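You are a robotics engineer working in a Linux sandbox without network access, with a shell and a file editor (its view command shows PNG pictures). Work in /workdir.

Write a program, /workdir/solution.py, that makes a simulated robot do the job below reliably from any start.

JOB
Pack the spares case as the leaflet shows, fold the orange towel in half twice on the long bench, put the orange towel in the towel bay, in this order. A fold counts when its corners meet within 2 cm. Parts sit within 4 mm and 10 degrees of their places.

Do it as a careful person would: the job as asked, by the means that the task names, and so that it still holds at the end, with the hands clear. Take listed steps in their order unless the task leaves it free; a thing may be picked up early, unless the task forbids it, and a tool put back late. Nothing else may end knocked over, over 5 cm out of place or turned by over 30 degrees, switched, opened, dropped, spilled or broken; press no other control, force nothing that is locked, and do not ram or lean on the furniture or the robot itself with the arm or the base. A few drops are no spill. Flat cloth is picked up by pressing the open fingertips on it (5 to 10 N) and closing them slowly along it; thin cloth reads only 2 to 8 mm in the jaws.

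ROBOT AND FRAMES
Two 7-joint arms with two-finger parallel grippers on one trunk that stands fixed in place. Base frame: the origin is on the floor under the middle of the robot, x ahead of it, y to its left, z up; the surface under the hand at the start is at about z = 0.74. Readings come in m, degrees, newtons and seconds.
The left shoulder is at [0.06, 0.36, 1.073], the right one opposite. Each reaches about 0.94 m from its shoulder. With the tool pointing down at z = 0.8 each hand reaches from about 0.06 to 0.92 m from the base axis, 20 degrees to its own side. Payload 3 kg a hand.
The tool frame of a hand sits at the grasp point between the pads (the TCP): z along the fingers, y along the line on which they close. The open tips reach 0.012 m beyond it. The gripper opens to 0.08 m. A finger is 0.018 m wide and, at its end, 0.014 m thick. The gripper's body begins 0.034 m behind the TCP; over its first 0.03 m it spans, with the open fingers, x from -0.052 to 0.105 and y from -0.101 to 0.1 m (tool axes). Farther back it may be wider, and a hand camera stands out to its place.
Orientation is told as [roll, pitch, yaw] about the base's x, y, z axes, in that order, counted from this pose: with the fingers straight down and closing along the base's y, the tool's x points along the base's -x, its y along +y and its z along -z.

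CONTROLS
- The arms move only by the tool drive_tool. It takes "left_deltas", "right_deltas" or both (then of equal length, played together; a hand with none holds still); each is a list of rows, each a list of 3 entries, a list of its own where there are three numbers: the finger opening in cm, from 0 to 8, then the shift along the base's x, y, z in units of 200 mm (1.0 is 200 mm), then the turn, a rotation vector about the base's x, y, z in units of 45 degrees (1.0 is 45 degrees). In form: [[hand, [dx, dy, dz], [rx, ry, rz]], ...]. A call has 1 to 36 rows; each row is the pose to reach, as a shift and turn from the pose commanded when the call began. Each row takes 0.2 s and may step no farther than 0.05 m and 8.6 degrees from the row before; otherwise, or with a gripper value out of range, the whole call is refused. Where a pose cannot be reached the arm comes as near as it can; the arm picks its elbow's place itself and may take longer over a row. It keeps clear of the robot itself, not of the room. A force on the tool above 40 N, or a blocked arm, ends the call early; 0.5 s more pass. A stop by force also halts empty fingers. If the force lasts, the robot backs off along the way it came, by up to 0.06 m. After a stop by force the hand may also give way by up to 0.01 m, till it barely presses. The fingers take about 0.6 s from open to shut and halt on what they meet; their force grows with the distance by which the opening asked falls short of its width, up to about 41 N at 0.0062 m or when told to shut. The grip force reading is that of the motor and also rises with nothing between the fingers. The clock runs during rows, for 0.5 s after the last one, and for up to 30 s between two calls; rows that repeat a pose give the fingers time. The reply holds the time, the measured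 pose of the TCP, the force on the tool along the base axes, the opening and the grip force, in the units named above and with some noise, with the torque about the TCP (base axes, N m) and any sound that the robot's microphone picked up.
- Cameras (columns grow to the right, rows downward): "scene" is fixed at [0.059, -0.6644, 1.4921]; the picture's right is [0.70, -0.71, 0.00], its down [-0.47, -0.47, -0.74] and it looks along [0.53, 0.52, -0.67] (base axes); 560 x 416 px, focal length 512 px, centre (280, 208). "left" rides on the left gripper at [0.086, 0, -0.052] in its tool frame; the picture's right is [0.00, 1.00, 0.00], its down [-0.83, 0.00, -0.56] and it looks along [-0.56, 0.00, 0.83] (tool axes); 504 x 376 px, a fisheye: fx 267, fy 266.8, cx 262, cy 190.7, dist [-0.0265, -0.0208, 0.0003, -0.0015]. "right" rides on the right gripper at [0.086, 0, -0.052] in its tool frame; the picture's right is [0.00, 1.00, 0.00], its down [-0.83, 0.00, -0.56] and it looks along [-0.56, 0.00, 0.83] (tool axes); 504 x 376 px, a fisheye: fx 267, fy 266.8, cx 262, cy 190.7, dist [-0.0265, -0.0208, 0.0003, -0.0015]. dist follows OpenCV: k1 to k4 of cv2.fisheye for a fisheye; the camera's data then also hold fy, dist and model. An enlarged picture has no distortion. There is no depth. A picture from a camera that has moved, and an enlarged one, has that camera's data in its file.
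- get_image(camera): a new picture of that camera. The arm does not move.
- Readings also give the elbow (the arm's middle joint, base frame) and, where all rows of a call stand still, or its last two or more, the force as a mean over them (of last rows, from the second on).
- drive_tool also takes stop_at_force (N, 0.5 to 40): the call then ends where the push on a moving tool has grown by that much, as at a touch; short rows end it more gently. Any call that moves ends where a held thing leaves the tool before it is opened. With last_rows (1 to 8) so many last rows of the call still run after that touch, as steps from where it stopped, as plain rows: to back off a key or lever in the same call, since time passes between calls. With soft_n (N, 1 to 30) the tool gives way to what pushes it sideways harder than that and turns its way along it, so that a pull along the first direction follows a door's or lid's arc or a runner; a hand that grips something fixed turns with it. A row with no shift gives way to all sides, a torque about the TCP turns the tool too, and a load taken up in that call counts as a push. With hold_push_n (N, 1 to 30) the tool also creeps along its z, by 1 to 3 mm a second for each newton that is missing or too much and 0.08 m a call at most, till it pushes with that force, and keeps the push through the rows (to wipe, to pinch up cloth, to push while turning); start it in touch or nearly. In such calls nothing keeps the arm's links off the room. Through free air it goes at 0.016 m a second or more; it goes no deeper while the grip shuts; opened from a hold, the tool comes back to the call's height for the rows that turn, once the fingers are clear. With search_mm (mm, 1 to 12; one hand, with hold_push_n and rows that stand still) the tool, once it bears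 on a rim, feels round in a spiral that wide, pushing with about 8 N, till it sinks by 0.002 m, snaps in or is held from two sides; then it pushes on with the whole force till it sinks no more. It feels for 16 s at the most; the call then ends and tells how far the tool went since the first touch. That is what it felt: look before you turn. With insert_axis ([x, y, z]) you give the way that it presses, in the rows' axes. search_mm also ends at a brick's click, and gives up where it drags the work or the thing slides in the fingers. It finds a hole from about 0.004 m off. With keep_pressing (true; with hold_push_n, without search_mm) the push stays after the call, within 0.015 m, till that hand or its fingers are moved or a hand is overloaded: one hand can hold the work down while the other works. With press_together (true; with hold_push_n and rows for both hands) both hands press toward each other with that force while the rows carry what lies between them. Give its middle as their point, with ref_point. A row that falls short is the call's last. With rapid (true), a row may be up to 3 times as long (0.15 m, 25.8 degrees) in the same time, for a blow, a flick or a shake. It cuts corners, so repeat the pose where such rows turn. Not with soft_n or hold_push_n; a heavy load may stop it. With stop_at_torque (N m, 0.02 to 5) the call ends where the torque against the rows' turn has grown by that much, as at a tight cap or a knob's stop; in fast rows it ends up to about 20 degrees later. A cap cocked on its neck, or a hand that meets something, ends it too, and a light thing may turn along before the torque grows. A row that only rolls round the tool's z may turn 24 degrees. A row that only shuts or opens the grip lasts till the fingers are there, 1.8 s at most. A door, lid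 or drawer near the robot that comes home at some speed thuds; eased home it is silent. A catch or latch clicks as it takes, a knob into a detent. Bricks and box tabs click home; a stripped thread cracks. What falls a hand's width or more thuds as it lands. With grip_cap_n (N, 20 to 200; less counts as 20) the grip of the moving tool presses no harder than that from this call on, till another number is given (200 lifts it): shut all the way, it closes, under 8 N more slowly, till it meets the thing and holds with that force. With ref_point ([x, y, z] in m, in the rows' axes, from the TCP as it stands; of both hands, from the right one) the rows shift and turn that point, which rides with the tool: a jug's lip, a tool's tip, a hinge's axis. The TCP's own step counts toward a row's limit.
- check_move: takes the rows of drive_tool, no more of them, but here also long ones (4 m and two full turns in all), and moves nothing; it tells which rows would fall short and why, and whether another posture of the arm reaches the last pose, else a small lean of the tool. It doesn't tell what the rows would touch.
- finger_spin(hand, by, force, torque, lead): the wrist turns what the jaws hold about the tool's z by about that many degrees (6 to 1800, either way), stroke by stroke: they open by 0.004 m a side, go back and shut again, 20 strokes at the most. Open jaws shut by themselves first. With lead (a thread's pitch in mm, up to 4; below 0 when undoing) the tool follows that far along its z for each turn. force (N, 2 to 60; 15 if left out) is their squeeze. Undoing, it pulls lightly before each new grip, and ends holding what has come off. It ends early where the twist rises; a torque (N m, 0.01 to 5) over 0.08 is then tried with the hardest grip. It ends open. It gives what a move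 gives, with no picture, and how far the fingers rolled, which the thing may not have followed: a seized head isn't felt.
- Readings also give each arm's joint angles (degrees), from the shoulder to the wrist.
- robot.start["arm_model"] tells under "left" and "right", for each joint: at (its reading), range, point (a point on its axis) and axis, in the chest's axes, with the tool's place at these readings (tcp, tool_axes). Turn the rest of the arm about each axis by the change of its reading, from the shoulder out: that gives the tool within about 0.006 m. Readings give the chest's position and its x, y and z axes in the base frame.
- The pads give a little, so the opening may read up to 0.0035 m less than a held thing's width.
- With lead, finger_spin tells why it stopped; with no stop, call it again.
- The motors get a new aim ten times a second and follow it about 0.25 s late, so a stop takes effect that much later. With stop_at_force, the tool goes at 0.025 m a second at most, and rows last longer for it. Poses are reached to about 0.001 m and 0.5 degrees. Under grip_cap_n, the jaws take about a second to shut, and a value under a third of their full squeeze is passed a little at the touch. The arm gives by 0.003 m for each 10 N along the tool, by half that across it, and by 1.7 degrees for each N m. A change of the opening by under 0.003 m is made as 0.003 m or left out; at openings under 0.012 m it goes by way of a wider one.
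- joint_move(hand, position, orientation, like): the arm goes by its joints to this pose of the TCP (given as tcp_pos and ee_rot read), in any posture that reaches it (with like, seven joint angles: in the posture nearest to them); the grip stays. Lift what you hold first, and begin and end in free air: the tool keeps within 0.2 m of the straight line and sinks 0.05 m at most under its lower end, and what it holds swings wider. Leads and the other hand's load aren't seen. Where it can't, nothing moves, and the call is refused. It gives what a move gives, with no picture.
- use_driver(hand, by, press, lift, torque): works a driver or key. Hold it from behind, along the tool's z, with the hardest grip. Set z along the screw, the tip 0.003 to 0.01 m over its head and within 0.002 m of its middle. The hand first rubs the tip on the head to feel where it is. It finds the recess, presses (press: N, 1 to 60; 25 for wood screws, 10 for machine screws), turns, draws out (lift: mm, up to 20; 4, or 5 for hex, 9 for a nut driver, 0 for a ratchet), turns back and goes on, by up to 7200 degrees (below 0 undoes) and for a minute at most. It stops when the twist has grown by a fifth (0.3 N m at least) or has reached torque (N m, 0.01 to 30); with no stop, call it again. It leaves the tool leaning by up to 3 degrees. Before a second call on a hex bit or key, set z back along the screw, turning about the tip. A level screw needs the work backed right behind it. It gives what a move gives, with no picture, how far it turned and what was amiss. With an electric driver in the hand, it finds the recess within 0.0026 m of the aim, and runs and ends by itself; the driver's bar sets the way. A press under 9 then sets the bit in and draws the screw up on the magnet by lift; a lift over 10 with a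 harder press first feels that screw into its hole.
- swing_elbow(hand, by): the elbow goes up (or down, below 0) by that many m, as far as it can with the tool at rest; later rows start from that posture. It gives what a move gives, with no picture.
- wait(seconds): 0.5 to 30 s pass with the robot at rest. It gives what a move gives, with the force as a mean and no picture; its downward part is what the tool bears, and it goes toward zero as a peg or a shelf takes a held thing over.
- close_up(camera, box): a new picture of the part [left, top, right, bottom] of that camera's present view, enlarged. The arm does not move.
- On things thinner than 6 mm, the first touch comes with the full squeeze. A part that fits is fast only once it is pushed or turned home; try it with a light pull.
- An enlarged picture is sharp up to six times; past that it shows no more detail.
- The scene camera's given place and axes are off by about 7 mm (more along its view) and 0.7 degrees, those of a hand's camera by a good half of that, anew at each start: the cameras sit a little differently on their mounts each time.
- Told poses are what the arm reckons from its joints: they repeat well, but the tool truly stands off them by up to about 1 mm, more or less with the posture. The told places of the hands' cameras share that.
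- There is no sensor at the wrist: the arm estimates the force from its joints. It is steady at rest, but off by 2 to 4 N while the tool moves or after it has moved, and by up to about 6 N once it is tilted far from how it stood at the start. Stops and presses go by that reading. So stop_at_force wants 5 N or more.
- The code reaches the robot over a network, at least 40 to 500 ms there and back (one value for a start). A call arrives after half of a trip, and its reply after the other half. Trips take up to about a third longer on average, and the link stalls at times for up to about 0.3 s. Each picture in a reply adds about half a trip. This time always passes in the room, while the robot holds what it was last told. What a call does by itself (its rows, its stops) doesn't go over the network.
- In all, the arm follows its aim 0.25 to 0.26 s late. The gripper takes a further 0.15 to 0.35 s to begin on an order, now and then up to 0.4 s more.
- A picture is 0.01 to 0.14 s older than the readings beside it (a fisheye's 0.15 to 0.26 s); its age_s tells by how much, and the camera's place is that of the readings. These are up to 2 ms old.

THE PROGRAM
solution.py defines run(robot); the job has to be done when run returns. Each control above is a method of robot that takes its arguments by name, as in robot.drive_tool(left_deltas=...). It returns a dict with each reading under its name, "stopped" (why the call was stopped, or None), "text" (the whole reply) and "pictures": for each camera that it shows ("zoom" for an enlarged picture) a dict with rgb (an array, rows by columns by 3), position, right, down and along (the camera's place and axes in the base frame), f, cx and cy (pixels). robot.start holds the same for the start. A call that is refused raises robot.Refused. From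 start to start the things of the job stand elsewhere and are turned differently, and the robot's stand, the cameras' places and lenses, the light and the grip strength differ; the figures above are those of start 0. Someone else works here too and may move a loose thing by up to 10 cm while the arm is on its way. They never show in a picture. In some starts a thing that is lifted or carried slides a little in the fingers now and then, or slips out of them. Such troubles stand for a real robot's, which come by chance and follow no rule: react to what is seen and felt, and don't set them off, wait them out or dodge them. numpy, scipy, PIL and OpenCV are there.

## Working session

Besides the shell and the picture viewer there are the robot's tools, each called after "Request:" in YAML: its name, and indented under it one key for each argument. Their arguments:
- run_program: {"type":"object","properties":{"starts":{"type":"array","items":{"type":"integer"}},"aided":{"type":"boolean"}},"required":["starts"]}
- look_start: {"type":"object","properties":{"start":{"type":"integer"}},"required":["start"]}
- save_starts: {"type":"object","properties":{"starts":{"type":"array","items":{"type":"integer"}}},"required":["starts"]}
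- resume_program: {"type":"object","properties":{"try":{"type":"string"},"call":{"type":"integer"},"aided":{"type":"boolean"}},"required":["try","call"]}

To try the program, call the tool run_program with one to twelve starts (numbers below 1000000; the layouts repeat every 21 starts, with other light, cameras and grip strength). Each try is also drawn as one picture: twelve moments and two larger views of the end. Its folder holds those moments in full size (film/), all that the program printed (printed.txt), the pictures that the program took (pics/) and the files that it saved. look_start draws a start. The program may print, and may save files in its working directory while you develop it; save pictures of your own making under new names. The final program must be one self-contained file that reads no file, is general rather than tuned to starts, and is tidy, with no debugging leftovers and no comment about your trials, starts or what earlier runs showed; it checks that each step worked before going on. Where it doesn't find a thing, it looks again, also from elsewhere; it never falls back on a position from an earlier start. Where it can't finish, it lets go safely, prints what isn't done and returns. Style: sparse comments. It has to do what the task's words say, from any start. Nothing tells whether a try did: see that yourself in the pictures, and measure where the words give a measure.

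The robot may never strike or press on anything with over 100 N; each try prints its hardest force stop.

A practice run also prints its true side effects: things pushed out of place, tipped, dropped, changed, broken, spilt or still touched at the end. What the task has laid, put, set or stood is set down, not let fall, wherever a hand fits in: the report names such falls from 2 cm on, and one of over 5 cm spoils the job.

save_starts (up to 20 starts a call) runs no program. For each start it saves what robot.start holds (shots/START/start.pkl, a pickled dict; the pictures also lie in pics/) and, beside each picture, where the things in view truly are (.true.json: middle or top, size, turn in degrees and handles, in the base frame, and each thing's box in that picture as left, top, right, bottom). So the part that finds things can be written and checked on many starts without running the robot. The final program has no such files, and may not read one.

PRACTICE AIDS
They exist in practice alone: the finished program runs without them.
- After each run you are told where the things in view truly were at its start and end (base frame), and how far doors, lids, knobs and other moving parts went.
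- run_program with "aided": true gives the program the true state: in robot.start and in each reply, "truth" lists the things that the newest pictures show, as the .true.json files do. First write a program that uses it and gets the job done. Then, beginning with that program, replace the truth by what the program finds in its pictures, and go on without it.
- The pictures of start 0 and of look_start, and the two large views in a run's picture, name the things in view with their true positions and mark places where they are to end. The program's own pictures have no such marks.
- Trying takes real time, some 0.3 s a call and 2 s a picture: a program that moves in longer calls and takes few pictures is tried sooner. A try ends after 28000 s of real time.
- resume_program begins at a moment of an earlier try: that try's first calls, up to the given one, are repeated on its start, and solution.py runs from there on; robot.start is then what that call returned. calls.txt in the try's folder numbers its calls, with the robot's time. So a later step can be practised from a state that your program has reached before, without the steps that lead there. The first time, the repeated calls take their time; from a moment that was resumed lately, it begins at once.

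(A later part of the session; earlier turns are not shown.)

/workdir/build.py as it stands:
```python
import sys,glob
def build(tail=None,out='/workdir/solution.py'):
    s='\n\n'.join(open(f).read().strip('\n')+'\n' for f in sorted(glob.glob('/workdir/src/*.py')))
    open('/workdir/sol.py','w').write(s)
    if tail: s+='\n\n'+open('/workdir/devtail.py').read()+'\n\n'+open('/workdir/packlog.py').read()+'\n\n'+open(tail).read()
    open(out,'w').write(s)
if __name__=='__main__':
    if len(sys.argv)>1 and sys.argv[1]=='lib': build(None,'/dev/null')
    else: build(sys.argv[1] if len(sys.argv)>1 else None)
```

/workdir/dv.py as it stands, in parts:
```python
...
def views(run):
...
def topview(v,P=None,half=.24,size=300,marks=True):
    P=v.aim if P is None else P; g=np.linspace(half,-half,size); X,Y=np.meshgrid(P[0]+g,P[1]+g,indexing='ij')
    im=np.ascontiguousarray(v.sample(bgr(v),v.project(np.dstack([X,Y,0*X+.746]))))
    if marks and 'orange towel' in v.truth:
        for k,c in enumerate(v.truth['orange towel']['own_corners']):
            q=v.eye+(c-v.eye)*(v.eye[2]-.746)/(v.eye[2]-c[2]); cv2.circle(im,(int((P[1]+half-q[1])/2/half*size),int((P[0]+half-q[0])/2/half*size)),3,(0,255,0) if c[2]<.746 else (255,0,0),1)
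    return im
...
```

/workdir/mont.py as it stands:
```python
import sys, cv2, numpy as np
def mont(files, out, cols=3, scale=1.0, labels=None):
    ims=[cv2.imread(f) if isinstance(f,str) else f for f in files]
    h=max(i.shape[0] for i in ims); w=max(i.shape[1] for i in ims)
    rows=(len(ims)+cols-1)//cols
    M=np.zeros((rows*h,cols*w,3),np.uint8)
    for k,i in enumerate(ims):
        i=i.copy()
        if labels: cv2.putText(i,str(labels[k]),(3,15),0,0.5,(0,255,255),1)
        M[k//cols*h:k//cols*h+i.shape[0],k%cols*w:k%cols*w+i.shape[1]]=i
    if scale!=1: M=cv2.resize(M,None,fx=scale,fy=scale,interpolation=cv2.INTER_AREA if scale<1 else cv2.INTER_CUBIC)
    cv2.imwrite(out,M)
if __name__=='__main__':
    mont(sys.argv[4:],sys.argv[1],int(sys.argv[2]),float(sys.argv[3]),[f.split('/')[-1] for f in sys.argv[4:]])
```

```bash
cd /workdir && cat src/20_shapes.py; cat tmp/p1.py; cat packlog.py; cat devtail.py; cat dv.py
```

```text
# ---------------------------------------------------------------- the parts

MATERIALS = ["blue", "orange", "green", "pink", "red", "teal", "brass", "purple", "black", "white", "steel", "hole"]
TWO_FACED = "brass", "purple"


class Shape:
    """A part turned from a profile of (height, radius, stretch along x, material up to the next row), in mm."""

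    def __init__(self, name, pocket, key, profile):
        self.name = name
        self.pocket = np.array(pocket) / 1000
        self.key = key
        self.materials = [row[3] for row in profile[:-1]]
        self.z, self.r, self.stretch = np.array([row[:3] for row in profile], float).T / 1000
        self.height = self.z.max()
        self.z -= self.height / 2
        self.radius = (self.r + self.stretch).max()
        self.round = not self.stretch.any()
        self.soft = key == "pink"
        self.rings = np.array([self.ring(i, np.radians(np.arange(7.5, 360, 15))) for i in range(len(self.z))])
        self.levels = np.linspace(-self.height / 2, self.height / 2, 140)
        rising = self.z + 1e-9 * np.arange(len(self.z))
        self.widths = [np.interp(self.levels.clip(rising[0] + 1e-5, rising[-1] - 1e-5), rising, w)
                       for w in (self.r, self.stretch)]
        self.skin = np.concatenate([self.level_ring(z) for z in np.linspace(-0.5, 0.5, int(self.height / 0.006) + 2)
                                    * self.height] + [self.rings[self.r.argmax(), ::2], [[0, 0, self.height / 2]]])
        self.dots, self.normals, self.kinds = self.surface()

    def ring(self, i, t):
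        c = np.cos(t)
        return np.c_[np.sign(c) * self.stretch[i] + self.r[i] * c, self.r[i] * np.sin(t), np.full(len(t), self.z[i])]

    def width_at(self, z):
        return [np.interp(z, self.levels, w) for w in self.widths]

    def depth(self, axes):
        """How far the shape reaches below its middle in some axes."""
        return -(self.rings.reshape(-1, 3) @ axes[2]).min()

    def level_ring(self, z):
        r, stretch = self.width_at(z)
        t = np.radians(np.arange(15, 360, 30))
        return np.c_[np.sign(np.cos(t)) * stretch + r * np.cos(t), r * np.sin(t), np.full(len(t), z)]

    def holds(self, points, margin=0.0):
        r, stretch = self.width_at(points[..., 2])
        off = np.hypot(np.maximum(np.abs(points[..., 0]) - stretch, 0), points[..., 1])
        return (np.abs(points[..., 2]) < self.height / 2 + margin) & (off < r + margin)

    def facing(self, i, t, eye):
        """Positive where the band above row i faces the eye."""
        dz, dr, ds = (w[i + 1] - w[i] for w in (self.z, self.r, self.stretch))
        normals = np.c_[np.cos(t) * dz, np.sin(t) * dz, -dr - np.abs(np.cos(t)) * ds]
        return np.sum(unit(normals) * unit(eye - self.ring(i, t)), 1)

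    def outline(self, eye):
        """Points and tangents of the edges that show from an eye, all in the part's own frame."""
        points, tangents = [], []
        fine = np.radians(np.arange(1.0, 362, 2))
        for i, material in enumerate(self.materials):
            if material == "lug":
                break
            length = self.z[i + 1] - self.z[i]
            if length > 0.002:
                front = self.facing(i, fine, eye) > 0
                t = fine[:-1][front[1:] != front[:-1]] + np.radians(1)
                count = int(length / 0.0015)
                for a, b in zip(self.ring(i, t), self.ring(i + 1, t)):
                    points.append(a + (b - a) * (np.arange(count)[:, None] + 0.5) / count)
                    tangents.append(np.tile(unit(b - a), (count, 1)))
        for i in range(1, len(self.materials)):
            below, above = self.materials[i - 1:i + 1]
            if below == "lug":
                break
            count = int(np.pi * self.r[i] / 0.003) * 4
            t = (np.arange(count) + 0.5) * 2 * np.pi / count
            ring, along = self.ring(i, t), np.c_[-np.sin(t), np.cos(t), 0 * t]
            if self.stretch[i]:
                side = np.tile(np.linspace(-0.9, 0.9, 10) * self.stretch[i], 2)
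                t = np.r_[t, np.repeat([np.pi / 2, -np.pi / 2], 10)]
                ring = np.r_[ring, np.c_[side, self.r[i] * np.sin(t[count:]), np.full(20, self.z[i])]]
                along = np.r_[along, np.tile([1.0, 0, 0], (20, 1))]
            lower, upper = self.facing(i - 1, t, eye) > 0, self.facing(i, t, eye) > 0
            shown = (lower != upper) | (lower & (below != above) & (above != "lug"))
            points.append(ring[shown])
            tangents.append(along[shown])
        points, tangents = np.concatenate(points), np.concatenate(tangents)
        ray = points[:, None] + unit(eye - points)[:, None] * np.arange(0.001, 0.06, 0.0015)[:, None]
        free = ~self.holds(ray, -0.0003).any(1)
        return points[free], tangents[free]

    def surface(self):
        """Sample points with their normals (as long as the area they stand for) and their materials."""
        spacing = np.sqrt(self.radius * (self.height + self.radius)) / 6.5
        points, normals, kinds = [], [], []
        for i, material in enumerate(self.materials):
            dz, dr, ds = (w[i + 1] - w[i] for w in (self.z, self.r, self.stretch))
            rows = max(round(np.hypot(dz, dr) / spacing), 1)
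            for row, share in enumerate((np.arange(rows) + 0.5) / rows):
                r, stretch = self.r[i] + share * dr, self.stretch[i] + share * ds
                count = max(round((2 * np.pi * r + 4 * stretch) / spacing), 3)
                t = (np.arange(count) + row / 2) * 2 * np.pi / count
                points.append(np.c_[(r + stretch) * np.cos(t), r * np.sin(t), np.full(count, self.z[i] + share * dz)])
                normals.append(np.c_[dz * r * np.cos(t), dz * (r + stretch) * np.sin(t),
                                     np.full(count, -dr * (r + stretch / 2))] * 2 * np.pi / count / rows)
                kinds += [self.key if material == "lug" else material] * count
                if material == "lug" and dz:
                    normals[-1] *= np.abs(np.cos(t))[:, None] > 0.7
        return np.concatenate(points), np.concatenate(normals), np.array([MATERIALS.index(kind) for kind in kinds])


def turned(*rows):
    return [(z, r, 0, material) for z, r, material in rows]


# The leaflet's steps 2 to 4, with each part's pocket in the case's frame (x, y, half width; mm).
STEPS = [[
    Shape("line spool", (60, -41, 22.2), "blue", turned(
        (0, 0, "hole"), (0, 8.9, "blue"), (0, 20.5, "blue"), (3.6, 20.5, "blue"), (3.6, 17.9, "white"), (22.3, 17.9, "blue"),
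        (22.3, 20.5, "blue"), (26, 20.5, "blue"), (26, 8.9, "hole"), (26, 0, None))),
    Shape("seal pot", (0, -41, 17), "orange", turned(
        (0, 0, "white"), (0, 15.3, "white"), (30.9, 15.3, "orange"), (40, 15.4, "orange"), (40, 0, None))),
    Shape("grease pot", (-62, -41, 21), "green", turned(
        (0, 0, "white"), (0, 19.3, "white"), (23, 19.3, "green"), (32, 19.4, "green"), (32, 0, None))),
], [
    Shape("mouthpiece", (-58, -97, 9.5), "pink", [
        (0, 0, 6.8, "hole"), (0, 5, 6.8, "pink"), (0, 8.2, 6.8, "pink"), (20, 8.2, 6.8, "pink"),
        (28.3, 11.5, 13.3, "pink"), (29.5, 11.5, 13.3, "lug"), (29.5, 3, 18, "lug"), (39, 3, 18, "lug"), (39, 0, 18, None)]),
    Shape("marker beacon", (62, -97, 12.5), "red", turned(
        (0, 0, "black"), (0, 10.9, "black"), (36.7, 10.9, "steel"), (43.8, 11.5, "steel"), (45, 9.9, "red"), (54, 10, "red"),
        (58.8, 8.4, "red"), (61.4, 5, "red"), (62.2, 0, None))),
    Shape("defog bottle", (6, -97, 15.3), "teal", turned(
        (0, 0, "teal"), (0, 12, "teal"), (1.7, 13.8, "teal"), (45.3, 13.8, "teal"), (54.7, 8.2, "white"),
        (69, 8.3, "white"), (69, 0, None))),
], [
    Shape("valve insert", (25, -145, 12.6), "brass", turned(
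        (0, 0, "hole"), (0, 4.5, "brass"), (0, 9.6, "brass"), (1.2, 11.1, "brass"), (24, 11.1, "brass"), (24, 8.5, "black"),
        (24, 6.5, "brass"), (24, 4.4, "hole"), (24, 0, None))),
    Shape("valve stopper", (-25, -145, 12.6), "black", turned(
        (0, 0, "black"), (0, 9.6, "black"), (1.5, 10.9, "black"), (15.8, 10.9, "black"), (15.8, 14.6, "black"),
        (29.2, 14.6, "black"), (30, 13.6, "black"), (30, 0, None))),
    Shape("inflator nipple", (68, -145, 9.2), "steel", turned(
        (0, 0, "steel"), (0, 5, "steel"), (9, 5, "steel"), (9, 7.7, "steel"), (27.5, 7.7, "steel"), (29, 4.4, "steel"),
        (43, 4.2, "steel"), (43, 1.8, "hole"), (43, 0, None))),
    Shape("torch battery", (-68, -145, 10.5), "purple", turned(
        (0, 0, "hole"), (0, 6, "purple"), (0, 9, "purple"), (64.5, 9, "purple"), (64.5, 5.5, "hole"),
        (64.5, 0, None))),
]]
SHAPES = [shape for step in STEPS for shape in step]


class Part:
    """A shape at a pose: its middle and its axes, and the height below which it is hidden."""

    def __init__(self, shape, centre, axes, sunk=0.0):
        self.shape, self.centre, self.axes, self.sunk = shape, np.array(centre, float), axes, sunk
        self.axis = axes[:, 2]
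        self.support = 0.0

    def world(self, points):
        return points @ self.axes.T + self.centre

    def local(self, points):
        return (points - self.centre) @ np.linalg.inv(self.axes).T

    def skin(self):
        return self.world(self.shape.skin)

    def bottom(self):
        return self.centre[2] - self.shape.depth(self.axes)

    def tilt(self):
        return angle(self.axis, UP)

    def moved(self, x):
        return Part(self.shape, self.centre + x[:3], turn(x[3:6]) @ self.axes, self.sunk)

    def outline(self, eye):
        points, tangents = self.shape.outline(self.local(eye))
        shown = self.world(points)[:, 2] > self.sunk
        return points[shown], tangents[shown]

    def carried(self, source, target):
        """The part after the frame that holds it has gone from one pose to another."""
        change = target[1] @ source[1].T
        return Part(self.shape, target[0] + change @ (self.centre - source[0]), change @ self.axes)


def snap_part(part, views, reaches, prior):
    """Fit a part, with a little leeway in its proportions, to the edges in views; prior(part) gives further residuals."""
    def outline(x, view):
        return *part.moved(x).outline(view.eye), norm(view.eye - part.centre)

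    def project(x, view, points):
        girth = 1 + x[6] + x[7] * points[:, 2] / part.shape.height
        return view.project(part.moved(x).world(points * np.c_[girth, girth, np.full(len(girth), 1 + x[8])]))

    def held_back(x):
        return np.r_[x[:3] / 0.02, x[3:6] / 0.5, x[6:] / [0.006, 0.006, 0.003], prior(part.moved(x))]

    x, support = snap(np.zeros(9), views, outline, project, reaches, held_back)
    found = part.moved(x)
    found.support = mean_support(support)
    return found
import sys; sys.path.insert(0,'/workdir')
from dv import *
from sol import *
import time
F=pickle.load(open('tmp/found.pkl','rb')); S=pickle.load(open('tmp/sites.pkl','rb')); tot=0; N=0
for s in ([int(a) for a in sys.argv[1:]] or LAYOUTS):
    site=S[s][1]; site.parts={sh:Part(sh,*F[s][sh.name]) for sh in SHAPES}; line=[]; t=time.time()
    for sh in SHAPES:
        w=sh.name.split()[-1][:4] if sh.key!='orange' else 'seal'; w+=':'
        for k in range(4):
            part=site.parts[sh]
            if sh.key=='blue' and part.tilt()>90: part=Part(sh,part.centre,part.axes@lean(180))
            m=plan_move(site,Terrain(site,sh),part,[]); N+=1
            if not m: w+='NONE(%.0f)<<<'%part.tilt(); site.parts[sh]=site.seat(sh); break
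            new=part.carried(m.pose,m.goal); site.parts[sh]=new; done=site.case.distance(new.centre)<0
            phi=angle(m.hold.R[0][:,2],-UP)*np.sign(m.hold.R[0][2,0])
            w+='%s%+.0f/%.2f'%(m.hand[0].upper(),phi,m.cost%1 if 0 else m.cost)+('d%d'%round((new.bottom()-FLOOR)*1000) if done and new.bottom()>FLOOR+.001 else '')+('' if done else '>')
            if len(sys.argv)>1: print(sh.name,m.hand,np.round(m.hold.p[0]*1000+[0,0,sh.height*500]),np.round(m.pose[0],3),round(yaw_and_tilt(m.pose[1])[0]),np.round(m.goal[0],3),round(yaw_and_tilt(m.goal[1])[0]), round(wrap(yaw_and_tilt(m.goal[1])[0]-site.case.yaw)))
            if done: site.parts[sh]=site.seat(sh); break
        line.append(w)
    print(s,' '.join(line),'%.1fs'%(time.time()-t))
print(N)
import re
def _tr(shape):
    t=[t for n,t in SPY[0].T.items() if n.endswith(shape.name)]
    return t[0] if t else None
def _d(part):
    if not part: return None
    t=_tr(part.shape); s='%s c%s tilt %.1f'%(part.shape.name,np.round(part.centre,4),part.tilt())
    if hasattr(part,'score'): s+=' sc %.2f con %.2f m %.2f odds %.2f'%(part.score,part.contour,part.match,part.rest.odds)
    s+=' sup %.2f'%part.support
    if t: s+=' | err %s ttilt %s'%(np.round((part.centre-t['centre'])*1000,1),t['tilt'])
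    return s
def _wrap(owner,name,after,before=None):
    f=getattr(owner,name) if owner else globals()[name]
    def g(*a,**k):
        if before: before(*a,**k)
        try: r=f(*a,**k)
        except Trouble as e:
            log('TROUBLE in',name,':',e); raise
        except Exception as e:
            import traceback; log('EXCEPTION in',name,traceback.format_exc()[-600:]); raise
        if after: after(r,*a,**k)
        return r
    setattr(owner,name,g) if owner else globals().__setitem__(name,g)
PARTS=open('parts.pkl','wb')
def _keep(kind,part,views):
    if part: pickle.dump((kind,part.shape.name,part.centre,part.axes,[v.n for v in views]),PARTS); PARTS.flush()
_wrap(None,'settle',lambda r,p,rest,views,reaches: (log('  confirm',_d(r)),_keep('confirm',r,views)) if len(reaches)==4 else None)
_wrap(None,'find_part',lambda r,sh,site,views,*a: (log('  find',sh.name,_d(r)),_keep('find',r,views)))
_wrap(None,'fit_held',lambda r,p,v,k: log('  held None') if not r else (log('  held',_d(r),'shift(tool)',np.round((r.centre-p.centre)@v.tool[1]*1000,1),'swing %.1f'%angle(r.axis,p.axis),'con %.2f'%contour(r,[v])[0]),_keep('held',r,[v])))
def _slab(r,slab,*a,**k):
    t=SPY[0].T.get('yellow spares case')
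    if slab.half[0]==CASE_HALF[0]: log('  case sup %.2f'%r[1],'shift',np.round((r[0].world(FOAM_MIDDLE)-slab.world(FOAM_MIDDLE))[:2]*1000,1),'%.2f'%(r[0].yaw-slab.yaw),t and np.round((r[0].centre-t['centre'])[:2]*1000,1))
_wrap(None,'snap_slab',_slab)
def _mv(m,site,terrain,part,*a):
    if not m: return log('PLAN none',_d(part))
    log('PLAN t=%.0f'%SPY[0].time,part.shape.name,m.hand,'cost %.2f'%m.cost,'hold',np.round(m.hold.p[0]*1000+[0,0,part.shape.height*500]),'pitch %.0f'%(angle(m.hold.R[0][:,2],-UP)*np.sign(m.hold.R[0][2,0])),'w %.1f'%(m.hold.width[0]*1000),'case' if m.goals.in_case else 'bench',np.round(m.pose[0],3),np.round(m.goal[0],3))
_wrap(None,'plan_move',_mv)
_wrap(Packer,'lower',lambda r,s,h,*a,**k: (r or s.rig.now['stopped']) and log('  lower left %.1f'%(r*1000),s.rig.now[h+'_wrist_force'],(s.rig.now['stopped'] or '')[:70]))
_wrap(Packer,'pick',lambda r,s,p,t,m: log('  picked' if r else '  not picked','%.1f'%(s.rig.opening(m.hand)*1000)))
_wrap(Packer,'place',lambda r,s,*a: log('  placed',_d(r)))
_wrap(Packer,'search',None,lambda s,sh: log('SEARCH',sh.name))
_wrap(Packer,'pack',lambda r,s,sh: log('PACKED' if sh in s.packed else 'FAILED',sh.name,'t=%.0f'%SPY[0].time))
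_wrap(Packer,'feel_in',lambda r,s,h,pose: log('  FEEL left %.1f'%(r*1000),np.round((s.rig.pose(h)[0]-pose[0])*1000,1),s.rig.now[h+'_wrist_force'],s.rig.now['stopped'],[l for l in s.rig.now['text'].split('\n') if not re.match(r'(left|right|time|chest)[_ ]',l)]))
_wrap(Packer,'inspect',lambda r,s: (log('INSPECTED',[x.name for x in s.unpacked()],'t=%.0f'%SPY[0].time),verdict()),lambda s: log('INSPECT'))
_wrap(None,'orient',lambda r,p,v: r is not p and log('  FLIPPED',p.shape.name))
def _tc():
    t=SPY[0].T.get('orange towel')
    if not t: return ''
    C=np.array(t['own_corners']); D=np.sort(norm(C[:,None,:2]-C[:,:2])[np.triu_indices(4,1)])*1000
    return 'TRUE d %s z %s'%(np.round(D).astype(int),np.round((C[:,2]-BENCH)*1000).astype(int))
def _lk(c,s,layers=1):
    q,stray=c.quad(); log('LOOK',layers,'t=%.0f'%SPY[0].time,np.round(c.centre[:2],3),'sides',np.round(norm(q-np.roll(q,1,0))*1000).astype(int),'stray %.0f'%(stray*1000),_tc())
_wrap(Towel,'look',_lk)
for _n in ('spread_by_edge','spread_by_tip','in_bay','put_away'): _wrap(Towel,_n,lambda r,*a,_n=_n: log(' ',_n,r))
_wrap(Towel,'lay_end',lambda r,s,sense,span,w,l,*a: log('  lay to',np.round(r[0]-(l/2-.028)*bearing(r[1]-90*sense),3)[:2],round(r[1]),'sense',sense,'span %.2f'%span))
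_wrap(Towel,'find_home',lambda r,s: log('HOME',r))
_wrap(Towel,'plan_folds',lambda r,s,c,o: sys._getframe(2).f_code.co_name=='spread' and log('  plan cost %.2f'%r[0],'way',round(heading(r[1][1].mean(0)-c.mean(0))),'end',round(heading(r[1][1][0]-r[1][1][1]))))
IDX=[None]
def _C(): return np.array(SPY[0].T['orange towel']['own_corners']) if 'orange towel' in SPY[0].T else None
def _uv(s,d): return np.round(np.asarray(d)@s.ways.T*1000).astype(int).tolist()
def _spr(r,s):
    C=_C()
    if C is not None:
        lo=r[1]; a,a2=norm(C-lo[:,None]).argmin(1); rest=[k for k in range(4) if k not in (a,a2)]; b,b2=sorted(rest,key=lambda k: norm(C[k]-C[a])); IDX[0]=[a,b,b2,a2],C
        log('  FLAT sil-true',np.round((lo-C[[a,a2]])[:,:2]*1000).astype(int).tolist())
_wrap(Towel,'spread',_spr)
def _mm(a): return np.round(np.asarray(a)*1000).astype(int).tolist()
def _st(r,s,c,lo):
    t=''
    if IDX[0] and _C() is not None: k,C0=IDX[0]; T=_C()[k]@s.ways.T; t='TRUE %s A moved %s err %s'%(_mm([T[1]-T[0],T[2]-T[3]]),_mm(T[[0,3]]-C0[k][[0,3]]@s.ways.T),_mm(r-T))
    AIM[0]=s.folded(r); log('  STRIP est',_mm([r[1]-r[0],r[2]-r[3]]),'gap %.1f'%(s.gap(AIM[0])*1000),t)
_wrap(Towel,'strip_tips',_st)
AIM=[None]
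def _tt(r,s,c,tips,fixed,level):
    t=''
    if IDX[0] and _C() is not None: T=_C()[IDX[0][0]]@s.ways.T; t="TRUE %s gap %.1f"%(_mm(T[1:]-T[0]),s.gap(T,0)*1000)+(" A'-aim %s A moved %s"%(_mm(T[3]-tips[3]),_mm(T[0]-tips[0])) if fixed else '')
    log('  STACK est',_mm(r[1:]-r[0]),'gap %.1f %.1f'%(s.gap(r,0)*1000,s.gap(r)*1000),t)
_wrap(Towel,'stack_tips',_tt)
_wrap(Towel,'lift',lambda r,s,poses,*a: log('  lift',r,[(h[0],np.round(poses[h][0][:2],3).tolist(),s.rig.opening(h)) for h in poses]))
_wrap(Towel,'fold_twice',lambda r,s,*a: log('FOLDED' if r else 'FOLD FAILED','t=%.0f'%SPY[0].time))
def verdict():
    T=SPY[0].T; t=T.get('yellow spares case')
    if not t: return
    c=Slab(t['centre'],t['yaw'],CASE_HALF); out=[]
    for sh in SHAPES:
        p=_tr(sh)
        if p: out.append('%s %.1f/%d'%(sh.name.split()[0][:4]+sh.name.split()[-1][:2],norm(c.local(np.array(p['centre']))-at(sh.pocket,FLOOR+sh.height/2))*1000,p['tilt']))
    log('END',*out)
_unw=Rig.unwind
def _unw2(s,h,p,R):
    q=s.now[h+'_joint angles']; t=SPY[0].time; r=_unw(s,h,p,R); log('  unwind',h,r,np.round(q).astype(int),'->',np.round(s.now[h+'_joint angles']).astype(int),'%.1fs'%(SPY[0].time-t)); return r
Rig.unwind=_unw2
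_drv=Rig.drive
def _drv2(s,rows,**o):
    r=_drv(s,rows,**o)
    if r=='out of reach': log('  SHORT',sys._getframe(2).f_code.co_name,re.findall(r'(\w+) hand out of reach.*?\((row.*?degrees)',s.now['text']))
    return r
Rig.drive=_drv2
import pickle, time, sys
class Spy:
    """dev: logs calls, keeps truth, pickles views"""
    def __init__(s,r):
        s.r=r; s.start=r.start; s.Refused=r.Refused; s.T={}; s.n=0; s.upd(r.start)
        if not all(h in (r.start.get('pictures') or {}) for h in SIDE):
            got=[s.upd(r.get_image(camera=h)) for h in SIDE]; s.n=3; s.start={**r.wait(seconds=.5),'pictures':{**got[0]['pictures'],**got[1]['pictures']}}
    def upd(s,r):
        s.time=r.get('time_s',getattr(s,'time',0))
        for t in r.get('truth') or []: s.T[t['name']]=t
        return r
    def __getattr__(s,name):
        def f(**kw):
            r=s.upd(getattr(s.r,name)(**kw)); s.n+=1
            if name=='drive_tool':
                o={k:v for k,v in kw.items() if 'deltas' not in k}
                print(s.n,r['time_s'],round(time.time()-T0),[(h[0],len(kw[h+'_deltas']),r[h+'_tcp_pos'],r[h+'_ee_rot'],r[h+'_wrist_force'],r[h+'_opening'],r[h+'_grip_force'],r[h+'_joint angles']) for h in SIDE if h+'_deltas' in kw],o,r['stopped'] or '',[l for l in r['text'].split('\n') if 'sound' in l or 'short' in l or 'heard' in l] or '',file=CALLS,flush=True)
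            return r
        return f
CALLS=open('drive.txt','w'); LOG=open('log.txt','w'); VIEWS=open('views.pkl','wb'); SPY=[None]; T0=time.time()
def log(*a):
    with np.printoptions(precision=4 if "PREC" not in globals() else PREC,suppress=True,linewidth=200): print('[%d]'%SPY[0].n,*a,file=LOG,flush=True)
def spy(robot):
    SPY[0]=Spy(robot); return SPY[0]
_look=Rig.look
def _look2(self,hand,centre=None,radius=None,*a,**k):
    v=_look(self,hand,centre,radius,*a,**k); d=dict(v.data); d['rgb']=cv2.imencode('.jpg',v.rgb,[1,97,cv2.IMWRITE_JPEG_SAMPLING_FACTOR,cv2.IMWRITE_JPEG_SAMPLING_FACTOR_444])[1]
    v.n=SPY[0].n
    pickle.dump(dict(n=v.n,data=d,hand=hand,tool=v.tool,opening=v.opening,mount=self.mount[hand].copy(),centre=centre,radius=radius,truth=dict(SPY[0].T),by=sys._getframe(1).f_code.co_name),VIEWS); VIEWS.flush()
    return v
Rig.look=_look2
import pickle, glob, cv2, numpy as np
from mont import mont
import sol
def folder(run): return run if run.startswith('/') else sorted(glob.glob('/workdir/runs/'+run+'*'),key=len)[0]
def views(run):
    run=folder(run)
    out=[]; f=open(run+'/views.pkl','rb')
    while True:
        try: r=pickle.load(f)
        except EOFError: break
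        d=r['data']; d['rgb']=cv2.imdecode(d['rgb'],1); v=sol.View(d,r['mount'])
        v.mount=r['mount']; v.hand,v.tool,v.opening,v.n,v.truth,v.by,v.aim,v.radius=r['hand'],r['tool'],r['opening'],r['n'],r['truth'],r['by'],r['centre'],r['radius']
        out.append(v)
    return out
def bgr(v): return np.ascontiguousarray(v.rgb[:,:,::-1])
def shape_of(name): return [s for s in sol.SHAPES if name.endswith(s.name)][0]
def overlay(part,v,size=200,half=None,draw=True):
    d=sol.norm(v.eye-part.centre); half=half or max(part.shape.height/2,part.shape.radius)*1.25+.004; h=v.focal[0]*half/d
    u=v.project(part.centre); k=size/2/h
    im=cv2.warpAffine(bgr(v),np.array([[k,0,size/2-k*u[0]],[0,k,size/2-k*u[1]]]),(size,size),flags=cv2.INTER_CUBIC)
    if draw:
      P,_=part.outline(v.eye)
      for q in (v.project(part.world(P))-u)*k+size/2: cv2.circle(im,(int(q[0]*16),int(q[1]*16)),10,(0,255,0) if part.shape.key!='green' else (0,0,255),-1,cv2.LINE_AA,4)
    return im
def calibrated(s,run='010'):
    V=views(f'/workdir/runs/{run}_start{s}')
    for h,ks in (('left',(2,4,6)),('right',(3,5,7))):
        m,_=sol.fit_mount([V[k] for k in ks])
        for v in V:
            if v.hand==h: v.remount(m); sol.hide_hand(v); v.mount=m
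    return V
def topview(v,P=None,half=.24,size=300,marks=True):
    P=v.aim if P is None else P; g=np.linspace(half,-half,size); X,Y=np.meshgrid(P[0]+g,P[1]+g,indexing='ij')
    im=np.ascontiguousarray(v.sample(bgr(v),v.project(np.dstack([X,Y,0*X+.746]))))
    if marks and 'orange towel' in v.truth:
        for k,c in enumerate(v.truth['orange towel']['own_corners']):
            q=v.eye+(c-v.eye)*(v.eye[2]-.746)/(v.eye[2]-c[2]); cv2.circle(im,(int((P[1]+half-q[1])/2/half*size),int((P[0]+half-q[0])/2/half*size)),3,(0,255,0) if c[2]<.746 else (255,0,0),1)
    return im
def clothpic(c,v,size=400,half=.24):
    im=topview(v,c.centre,half,size); P=c.centre
    px=lambda q: (int((P[1]+half-q[1])/2/half*size),int((P[0]+half-q[0])/2/half*size))
    g=np.linspace(half,-half,size); X,Y=np.meshgrid(P[0]+g,P[1]+g,indexing='ij'); W=np.dstack([X,Y])
    H=cv2.applyColorMap(np.uint8((c.read(c.height,W)/.03).clip(0,1)*255),cv2.COLORMAP_JET)*c.read(c.mask,W)[...,None]
    for k in c.corners:
        for w,l in zip(k.ways,k.lengths): cv2.line(H,px(k.point),px(k.point+w*l),(255,255,255) if k.score>.3 else (110,110,110),1)
        cv2.putText(H,'%.2f'%k.score,px(k.point-.02*k.inward+[0,.02,0]),0,.4,(255,255,255),1)
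    cv2.putText(H,'%.4f %s'%(c.area,c.whole),(3,12),0,.4,(255,255,255),1)
    return np.hstack([im,H])
def cloths(run,by='look'):
    V=[v for v in views(run) if v.by==by]
    for v in V: sol.hide_hand(v)
    return [(sol.Cloth(V[i:i+3],V[i].aim,.0042*{.24:1,.27:1,.2:2}.get(V[i].radius,4)),V[i+2]) for i in range(0,len(V)-2,3)]
def tsite(T):
    S=lambda n,half,k='centre': sol.Slab(T[n][k],T[n]['yaw'],half) if n in T else None
    return sol.Site(S('long bench',sol.BENCH_HALF,'top'),S('spares board',sol.BOARD_HALF),S('yellow spares case',sol.CASE_HALF),S('spares leaflet',sol.LEAFLET_HALF),{})

def surveyed(run):
    V=views(run); M={}
    for h in sol.SIDE:
        M[h],sup=sol.fit_mount([v for v in V[:6] if v.hand==h])
        for v in V:
            if v.hand==h: v.remount(M[h]); sol.hide_hand(v); v.sup=sup
    return V,M

def dataset(s):
    run,site,M=pickle.load(open('/workdir/tmp/sites.pkl','rb'))[s]; V=views(run)
    for v in V: v.remount(M[v.hand]); sol.hide_hand(v)
    return V,site,V[-1].truth
def tpart(T,sh): return [t for n,t in T.items() if n.endswith(sh.name)][0]
LAYOUTS=[s for s in range(21) if s!=2]
```

```bash
cd /workdir && grep -H "hold_push_n" runs/09[0-3]*/drive.txt runs/08*/drive.txt | grep -i "force\b.*N\|above\|exceed" | cut -c1-620 | head -12; cat tmp/dr.py
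```

```text
runs/093_start0/drive.txt:620 1330.1 1725 [('l', 16, [0.4074, 0.0315, 0.758], [3.3, 0.0, -79.2], [1.5, 0.7, 1.6], 0.0439, 0.1, [17.7, 29.6, 19.8, 137.0, -44.2, 17.3, -1.7]), ('r', 16, [0.443, -0.1771, 0.7543], [-3.3, 0.2, 101.1], [1.0, -2.7, 1.6], 0.0437, 0.4, [26.1, 23.7, -1.5, 150.2, -7.1, 2.9, -69.3])] {'hold_push_n': 8} stopped in row 8 (right hand): the force on the tool passed its limit at 40 N (the readings are from after the stop); the commanded pose is now the measured one 
runs/093_start0/drive.txt:634 1360.0 1775 [('l', 16, [0.4113, 0.029, 0.7554], [3.9, -0.1, -78.9], [2.4, 0.0, 2.3], 0.024, 0.5, [17.3, 30.5, 20.0, 135.9, -46.8, 17.6, 0.7]), ('r', 16, [0.4549, -0.1757, 0.7548], [-4.0, 0.1, 101.2], [1.3, -1.5, 2.8], 0.0182, 2.1, [19.8, 24.6, 1.4, 147.9, -21.2, 3.9, -59.0])] {'hold_push_n': 8} stopped in row 12 (right hand): the force on the tool passed its limit at 40 N (the readings are from after the stop); the commanded pose is now the measured one 
runs/082_start4/drive.txt:664 1611.3 1304 [('l', 16, [0.4196, 0.1769, 0.7548], [4.2, 0.0, -88.1], [-0.9, 2.4, 6.1], 0.0234, 0.0, [18.7, 22.9, 0.7, 151.2, -41.9, 2.6, -27.0]), ('r', 16, [0.4126, -0.0324, 0.7549], [-4.6, 0.3, 91.9], [-0.5, -0.4, 4.7], 0.0195, 0.1, [33.4, 28.1, 5.7, 138.6, -30.0, 11.3, -24.2])] {'hold_push_n': 8} stopped in row 12 (left hand): the force on the tool passed its limit at 40 N (the readings are from after the stop); the commanded pose is now the measured one 
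import sys,ast,re
run,a,b=sys.argv[1],int(sys.argv[2]),int(sys.argv[3])
for l in open('/workdir/runs/%s/drive.txt'%run):
    n=int(l.split()[0])
    if a<=n<=b:
        m=re.match(r"(\d+) ([\d.]+) \d+ (\[\(.*?\]\)\]) (\{.*?\})(.*)",l)
        H=ast.literal_eval(m.group(3))
        print(n,m.group(2),' | '.join('%s%d %s %s F%s o%.1f g%.0f'%(h[0],h[1],[round(x*1000) for x in h[2]],[round(x) for x in h[3]],[round(x) for x in h[4]],h[5]*1000,h[6]) for h in H).replace(', ',','),m.group(4).replace("'",''),m.group(5)[:int(sys.argv[4]) if len(sys.argv)>4 else 60])
```

```bash
cd /workdir && grep -v ' confirm \| find \| held \| case sup\|unwind\|picked\|placed\|PLAN t\|PACKED' runs/093_start20/log.txt | cut -c1-200 | tail -42; python3 tmp/dr.py 093_start20 447 467
```

```text
[413]   lift False [('l', [0.421, -0.067], 0.05), ('r', [0.425, -0.281], 0.0496)]
[413] FOLD FAILED t=1025
[420] LOOK 1 t=1038 [ 0.539 -0.176] sides [281 276 262 282] stray 8 TRUE d [265 266 277 277 382 385] z [6 5 3 3]
[420]   plan cost 0.96 way 1 end 89
[420]   FLAT sil-true [[2, 1], [4, 0]]
[425]   lift True [('l', [0.42, -0.077], 0.0041), ('r', [0.427, -0.279], 0.0064)]
[435] LOOK 2 t=1077 [ 0.606 -0.172] sides [144 283 123 282] stray 9 TRUE d [  9  19 263 268 277 281] z [ 4  4 12  7]
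[435]   STRIP est [[4, -6], [13, 11]] gap 13.9 TRUE [[4, -8], [14, 13]] A moved [[0, -1], [0, 1]] err [[1, -1], [1, 1], [0, 1], [1, 3]]
[438]   lift True [('r', [0.61, -0.29], 0.0083)]
[447] LOOK 4 t=1109 [ 0.605 -0.099] sides [134 135 147 137] stray 6 TRUE d [ 2  9 10 16 18 19] z [21  4  9 15]
[447]   STACK est [[4, -7], [8, -5], [1, -15]] gap 15.5 15.5 TRUE [[4, -8], [-2, 0], [-9, -17]] gap 19.2 A'-aim [-1, -6] A moved [6, 1]
[447] FOLDED t=1109
[457]   lift True [('r', [0.604, -0.122], 0.0155)]
[467] LOOK 4 t=1164 [ 0.577 -0.49 ] sides [108 157 147 139] stray 15 TRUE d [15 17 17 29 32 43] z [25 10 14 20]
[467]   in_bay True
[467]   STACK est [[4, 1], [8, 3], [22, 11]] gap 24.0 28.5 TRUE [[-15, 3], [-31, 9], [-43, -3]] gap 43.3
[467]   put_away False
[473] LOOK 1 t=1173 [ 0.58  -0.489] sides [110 155 151 147] stray 15 TRUE d [15 17 17 29 32 43] z [25 10 14 20]
[473]   spread_by_edge False
[477]   lift True [('r', [0.529, -0.513], 0.0084)]
[477]   lay to [ 0.552 -0.174] 90 sense -1 span 0.00
[480]   spread_by_tip None
[486] LOOK 1 t=1218 [ 0.459 -0.195] sides [149 139 144 185] stray 43 TRUE d [29 30 45 53 53 61] z [20  7 10 17]
[486]   spread_by_edge False
[494]   lift False [('l', [0.517, -0.226], 0.0449)]
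[494]   spread_by_tip None
[501] LOOK 1 t=1262 [ 0.463 -0.196] sides [156 139 139 183] stray 42 TRUE d [30 32 41 51 52 59] z [21  6 16 15]
[501]   spread_by_edge False
[506]   lift True [('l', [0.486, -0.149], 0.0026)]
[506]   lay to [ 0.519 -0.174] 102 sense -1 span 0.00
[509]   spread_by_tip None
[516] LOOK 1 t=1305 [ 0.498 -0.162] sides [319 131 297 159] stray 30 TRUE d [ 75 103 133 230 249 348] z [3 8 8 3]
[516]   spread_by_edge False
[521]   lift True [('l', [0.382, -0.232], 0.005)]
[521]   lay to [ 0.519 -0.174] 102 sense -1 span 0.00
[525]   spread_by_tip None
[532] LOOK 1 t=1355 [ 0.477 -0.186] sides [223 177 287 237] stray 42 TRUE d [123 173 206 257 266 345] z [11  3  3  3]
[539]   lift True [('l', [0.521, -0.092], 0.0043), ('r', [0.342, -0.226], 0.0043)]
[539]   lay to [ 0.544 -0.174] 90 sense -1 span 0.24
[544]   spread_by_edge True
[544] END linesp 0.9/0 sealpo 1.5/0 greapo 2.5/0 moutmo 2.4/0 markbe 1.5/0 defobo 1.8/0 valvin 2.0/0 valvst 360.9/180 inflni 1.4/0 torcba 1.6/0
[544] END towel TRUE d [272 272 276 276 388 388] z [3 3 3 3] t 1401.0 real 1839.2357428073883
448 1114.6 r13 [400,-506,966] [9,11,52] F[0,2,-1] o80.0 g0 {}   
450 1118.2 r11 [356,-438,968] [0,10,-15] F[1,0,0] o80.0 g0 {}   
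452 1121.7 r11 [428,-402,967] [-9,11,-81] F[1,1,1] o80.0 g0 {}   
454 1132.8 r36 [605,-122,803] [0,0,179] F[0,0,1] o80.0 g0 {}   
455 1135.5 r5 [604,-121,768] [0,0,179] F[0,1,2] o80.0 g0 {stop_at_force: 6}  stopped in row 4 (right hand): the force on the tool change
456 1140.6 r18 [605,-121,766] [0,0,179] F[2,2,11] o16.8 g29 {hold_push_n: 10}   
457 1142.0 r3 [603,-122,785] [0,0,179] F[0,1,-1] o15.5 g25 {}   
458 1146.5 r18 [597,-398,906] [0,0,165] F[0,1,0] o15.4 g25 {}   
459 1149.1 r9 [569,-504,790] [0,0,165] F[0,1,-1] o15.4 g25 {}   
460 1151.8 r6 [569,-505,790] [0,0,165] F[1,2,0] o80.0 g0 {}   
461 1153.2 r3 [569,-505,899] [0,0,165] F[1,2,-1] o80.0 g0 {}   
462 1158.2 r21 [500,-502,972] [-6,8,25] F[2,1,1] o80.0 g0 {}   
464 1161.8 r11 [526,-441,972] [-5,8,-34] F[0,0,1] o80.0 g0 {}   
466 1164.4 r6 [588,-511,949] [2,28,-28] F[0,1,0] o80.0 g0 {}   
```

```bash
cd /workdir && cat tmp/c1.py; python3 build.py lib; python3 - <<'E'
from dv import *
V=views('093_start20')
print([(v.n,v.by) for v in V if 440<v.n<475])
ims=[]
for n in (447,463,465,467):
    v=[v for v in V if v.n==n][0]
    ims.append(topview(v,None,.13,400))
cv2.imwrite('tmp/o.png',np.hstack(ims))
E
```

```text
import sys; sys.path.insert(0,'/workdir')
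from dv import *
ims=[];labs=[]
for a in sys.argv[1:]:
    run,ns=a.split(':'); V=views(run)
    for n in map(int,ns.split(',')):
        vs=[v for v in V if n-5<v.n<=n]
        for v in vs[:1]+vs[-1:]:
            im=bgr(v).copy()
            for c in v.truth['orange towel']['own_corners']:
                u=v.project(np.array(c)); cv2.circle(im,(int(u[0]),int(u[1])),2,(0,255,0),-1)
            ims.append(im); labs.append('%s %d'%(run,v.n))
mont(ims,'/workdir/tmp/o.png',4,.75,labs)
[(443, 'look'), (445, 'look'), (447, 'look'), (449, 'circle'), (451, 'circle'), (453, 'circle'), (463, 'look'), (465, 'look'), (467, 'look'), (469, 'look'), (471, 'look'), (473, 'look')]
```

View /workdir/tmp/o.png

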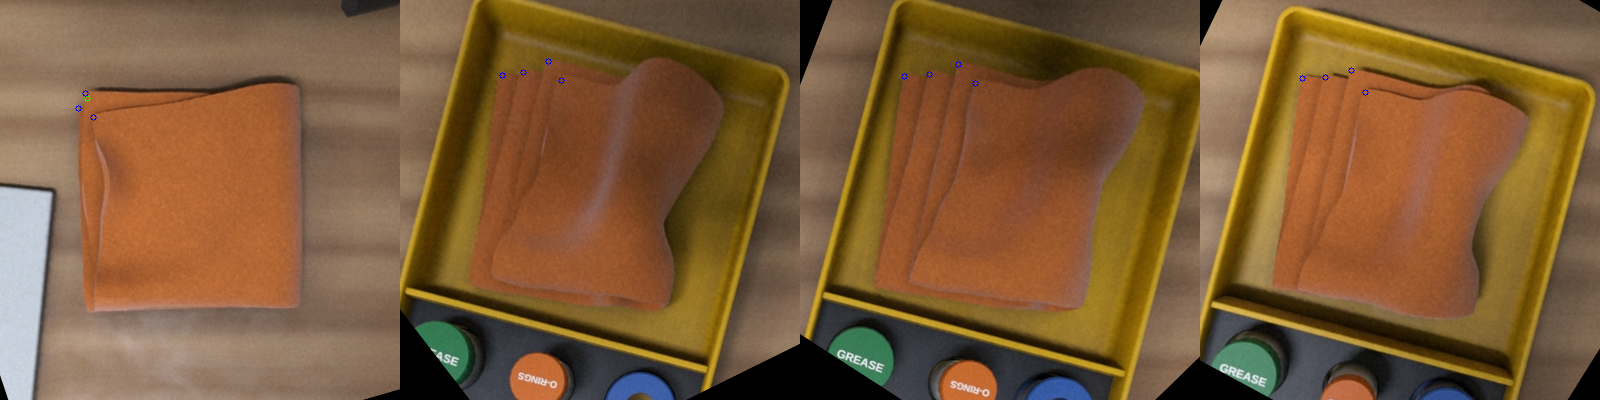

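```bash
cd /workdir && for f in runs/08[2-9]*/log.txt runs/09[0-3]*/log.txt; do awk -v f=$f '/STACK est/{last=$0} /lift True/{n=split($0,a,","); v=a[n]+0; if (v>0.012 && $0 !~ /\), \(/) {print f; print "   " substr(last,1,170); print "   " $0; want=2}} want&&/LOOK 4/{print "   " substr($0,1,150); want=1} want==1&&/STACK est/{print "   " substr($0,1,150); want=0}' $f; done | cut -c1-170 | head -120
```

```text
runs/086_start9/log.txt
   [105]   STACK est [[11, 2], [4, 0], [-2, 1]] gap 12.5 12.5 TRUE [[2, 10], [4, 4], [-9, 5]] gap 13.0 A'-aim [-2, -1] A moved [7, -8]
   [109]   lift True [('r', [0.471, 0.043], 0.0162)]
   [119] LOOK 4 t=554 [ 0.517 -0.464] sides [145 135 140 126] stray 10 TRUE d [ 7  8 12 16 18 21] z [ 9  8 24 14]
   [119]   STACK est [[11, 8], [1, 6], [-5, 7]] gap 15.5 15.6 TRUE [[17, 7], [21, 0], [5, 5]] gap 20.6
runs/087_start9/log.txt
   
   [11]   lift True [('r', [0.53, 0.059], 0.0162)]
runs/087_start9/log.txt
   
   [22]   lift True [('r', [0.509, -0.46], 0.0192)]
runs/087_start9/log.txt
   
   [33]   lift True [('r', [0.494, -0.451], 0.0178)]
runs/088_start9/log.txt
   
   [11]   lift True [('r', [0.53, 0.1], 0.0165)]
runs/088_start9/log.txt
   
   [22]   lift True [('r', [0.504, -0.455], 0.0184)]
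runs/088_start9/log.txt
   
   [33]   lift True [('r', [0.501, -0.452], 0.0165)]
runs/091_start9/log.txt
   
   [10]   lift True [('r', [0.53, 0.059], 0.0162)]
runs/091_start9/log.txt
   
   [23]   lift True [('r', [0.508, -0.482], 0.0181)]
runs/091_start9/log.txt
   
   [34]   lift True [('r', [0.504, -0.488], 0.0178)]
runs/092_start9/log.txt
   
   [10]   lift True [('r', [0.53, 0.059], 0.0162)]
runs/092_start9/log.txt
   
   [21]   lift True [('r', [0.498, -0.453], 0.0181)]
runs/093_start20/log.txt
   [447]   STACK est [[4, -7], [8, -5], [1, -15]] gap 15.5 15.5 TRUE [[4, -8], [-2, 0], [-9, -17]] gap 19.2 A'-aim [-1, -6] A moved [6, 1]
   [457]   lift True [('r', [0.604, -0.122], 0.0155)]
   [467] LOOK 4 t=1164 [ 0.577 -0.49 ] sides [108 157 147 139] stray 15 TRUE d [15 17 17 29 32 43] z [25 10 14 20]
   [467]   STACK est [[4, 1], [8, 3], [22, 11]] gap 24.0 28.5 TRUE [[-15, 3], [-31, 9], [-43, -3]] gap 43.3
```

```bash
cd /workdir && cat exp_s5.py; cat uq.sh; ls runs | tail -30
```

```text
exec(open('/workdir/exp_u.py').read().split('class Strip')[0])
def stow2(self, corners, q):
    rig, case, back, plans = self.rig, self.site.case, self.ways[0], []
    spot, bay = corners.mean(0) - q.get('grab',0.023) * back, case.world(BAY)
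    trail = np.array([[0.095, 0, 0.16], [0.095, 0, 0.115], [0.07, 0, 0.088], [0.04, 0, 0.068]]+[[x,0,z] for x,z in q['end']])
    for hand, side, pitch in itertools.product(SIDE, (90, -90), range(-32, 33, 8)):
        pose, cost = self.pinch_pose(hand, spot, [heading(back) + side], 0.08, [pitch])
        for yaw, roll in itertools.product(case.yaw + np.array([0, 90, 180, 270]), range(-24, 25, 12)):
            R = turn(np.radians(roll) * bearing(yaw + 90)) @ tool(yaw + side, pitch)
            path = bay + trail @ spin(yaw).T
            turned = np.tile(R, (len(path), 1, 1))
            load = max(cost, self.cost(hand, path, turned, 0.02).max(), self.cost(hand, path[-1:], turned[-1:], 0.08)[0], 0.6)
            effort = abs(pitch) / 150 + abs(roll) / 60 + rows_needed(hand, pose, (path[0], R)) / 400
            plans.append((load + effort + (load > 0.95), hand, pose, [(p, R) for p in path], yaw))
    _, hand, pose, stops, yaw = min(plans, key=lambda plan: plan[0])
    if not self.pinch({hand: pose}, q.get('w',0.08), 5 * LAYER, q.get('press',10), 0.012):
        return False
    log('   held',rig.opening(hand))
    lifted = [(at(spot + ahead * back, BENCH + height), pose[1]) for ahead, height in ((0.03, 0.065), (0.06, 0.12), (0.06, 0.2))]
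    rig.go({hand: [*lifted, (at(stops[0][0], BENCH + 0.2), stops[0][1]), stops[0]]}, pace=0.8, rest=2)
    rig.move(hand, *stops[1:-1], pace=0.6, rest=1)
    if q.get('pic'): shot(rig.robot,bay+.02*UP,50)
    openings=np.r_[np.linspace(.022,.08,q.get('n',6)),.08,.08]
    shares=np.r_[0,(openings[:-1]-.016)/.064]
    rig.drive({hand:[(stops[-2][0]+t*(stops[-1][0]-stops[-2][0]),stops[-1][1],g) for t,g in zip(shares,openings)]})
    rig.move(hand,rig.over(hand))
    self.place, self.ways = bay, self.ways @ spin(yaw - heading(back)).T
def run(robot):
    robot=spy(robot); rig=Rig(robot); site=true_site(robot); C=cs(robot); site.towel=C; Towel.find_home=lambda s:(0,0); tw=Towel(rig,site)
    tw.ways=np.array([[0,1,0],[-1,0,0.]]); k=np.argsort(C[:,2])
    def st(tag):
        C=cs(robot)[k]; T=C@tw.ways.T; c=np.array(robot.T['orange towel']['centre'])
        log(tag,_mm(T[1:]-T[0]),'z',_mm(C[:,2]-BENCH),'gap %.1f'%(tw.gap(T,0)*1000),'centre',_mm((c-site.case.world(BAY))@tw.ways.T),'cz',_mm(c[2:]-BENCH),'t',robot.time); 
        if tag!='start': shot(robot,c,50)
        return at(c,BENCH)
    c=st('start')
    for par in nextpar():
        stow2(tw,c[None],par); rig.park(*SIDE); c=st(par)
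#!/bin/bash
rm -rf /workdir/tmp/q/*; echo "$1" > /workdir/tmp/queue.txt
067_start9
068_start9
069_start9
070_start9
071_start9
072_start9
073_start9
074_start9
075_start9
076_start9
077_start9
078_start9
079_start9
080_start9
081_start9
082_start15
082_start4
083_start9
084_start15
085_start14
085_start15
086_start9
087_start9
088_start9
089_start9
090_start9
091_start9
092_start9
093_start0
093_start20
```

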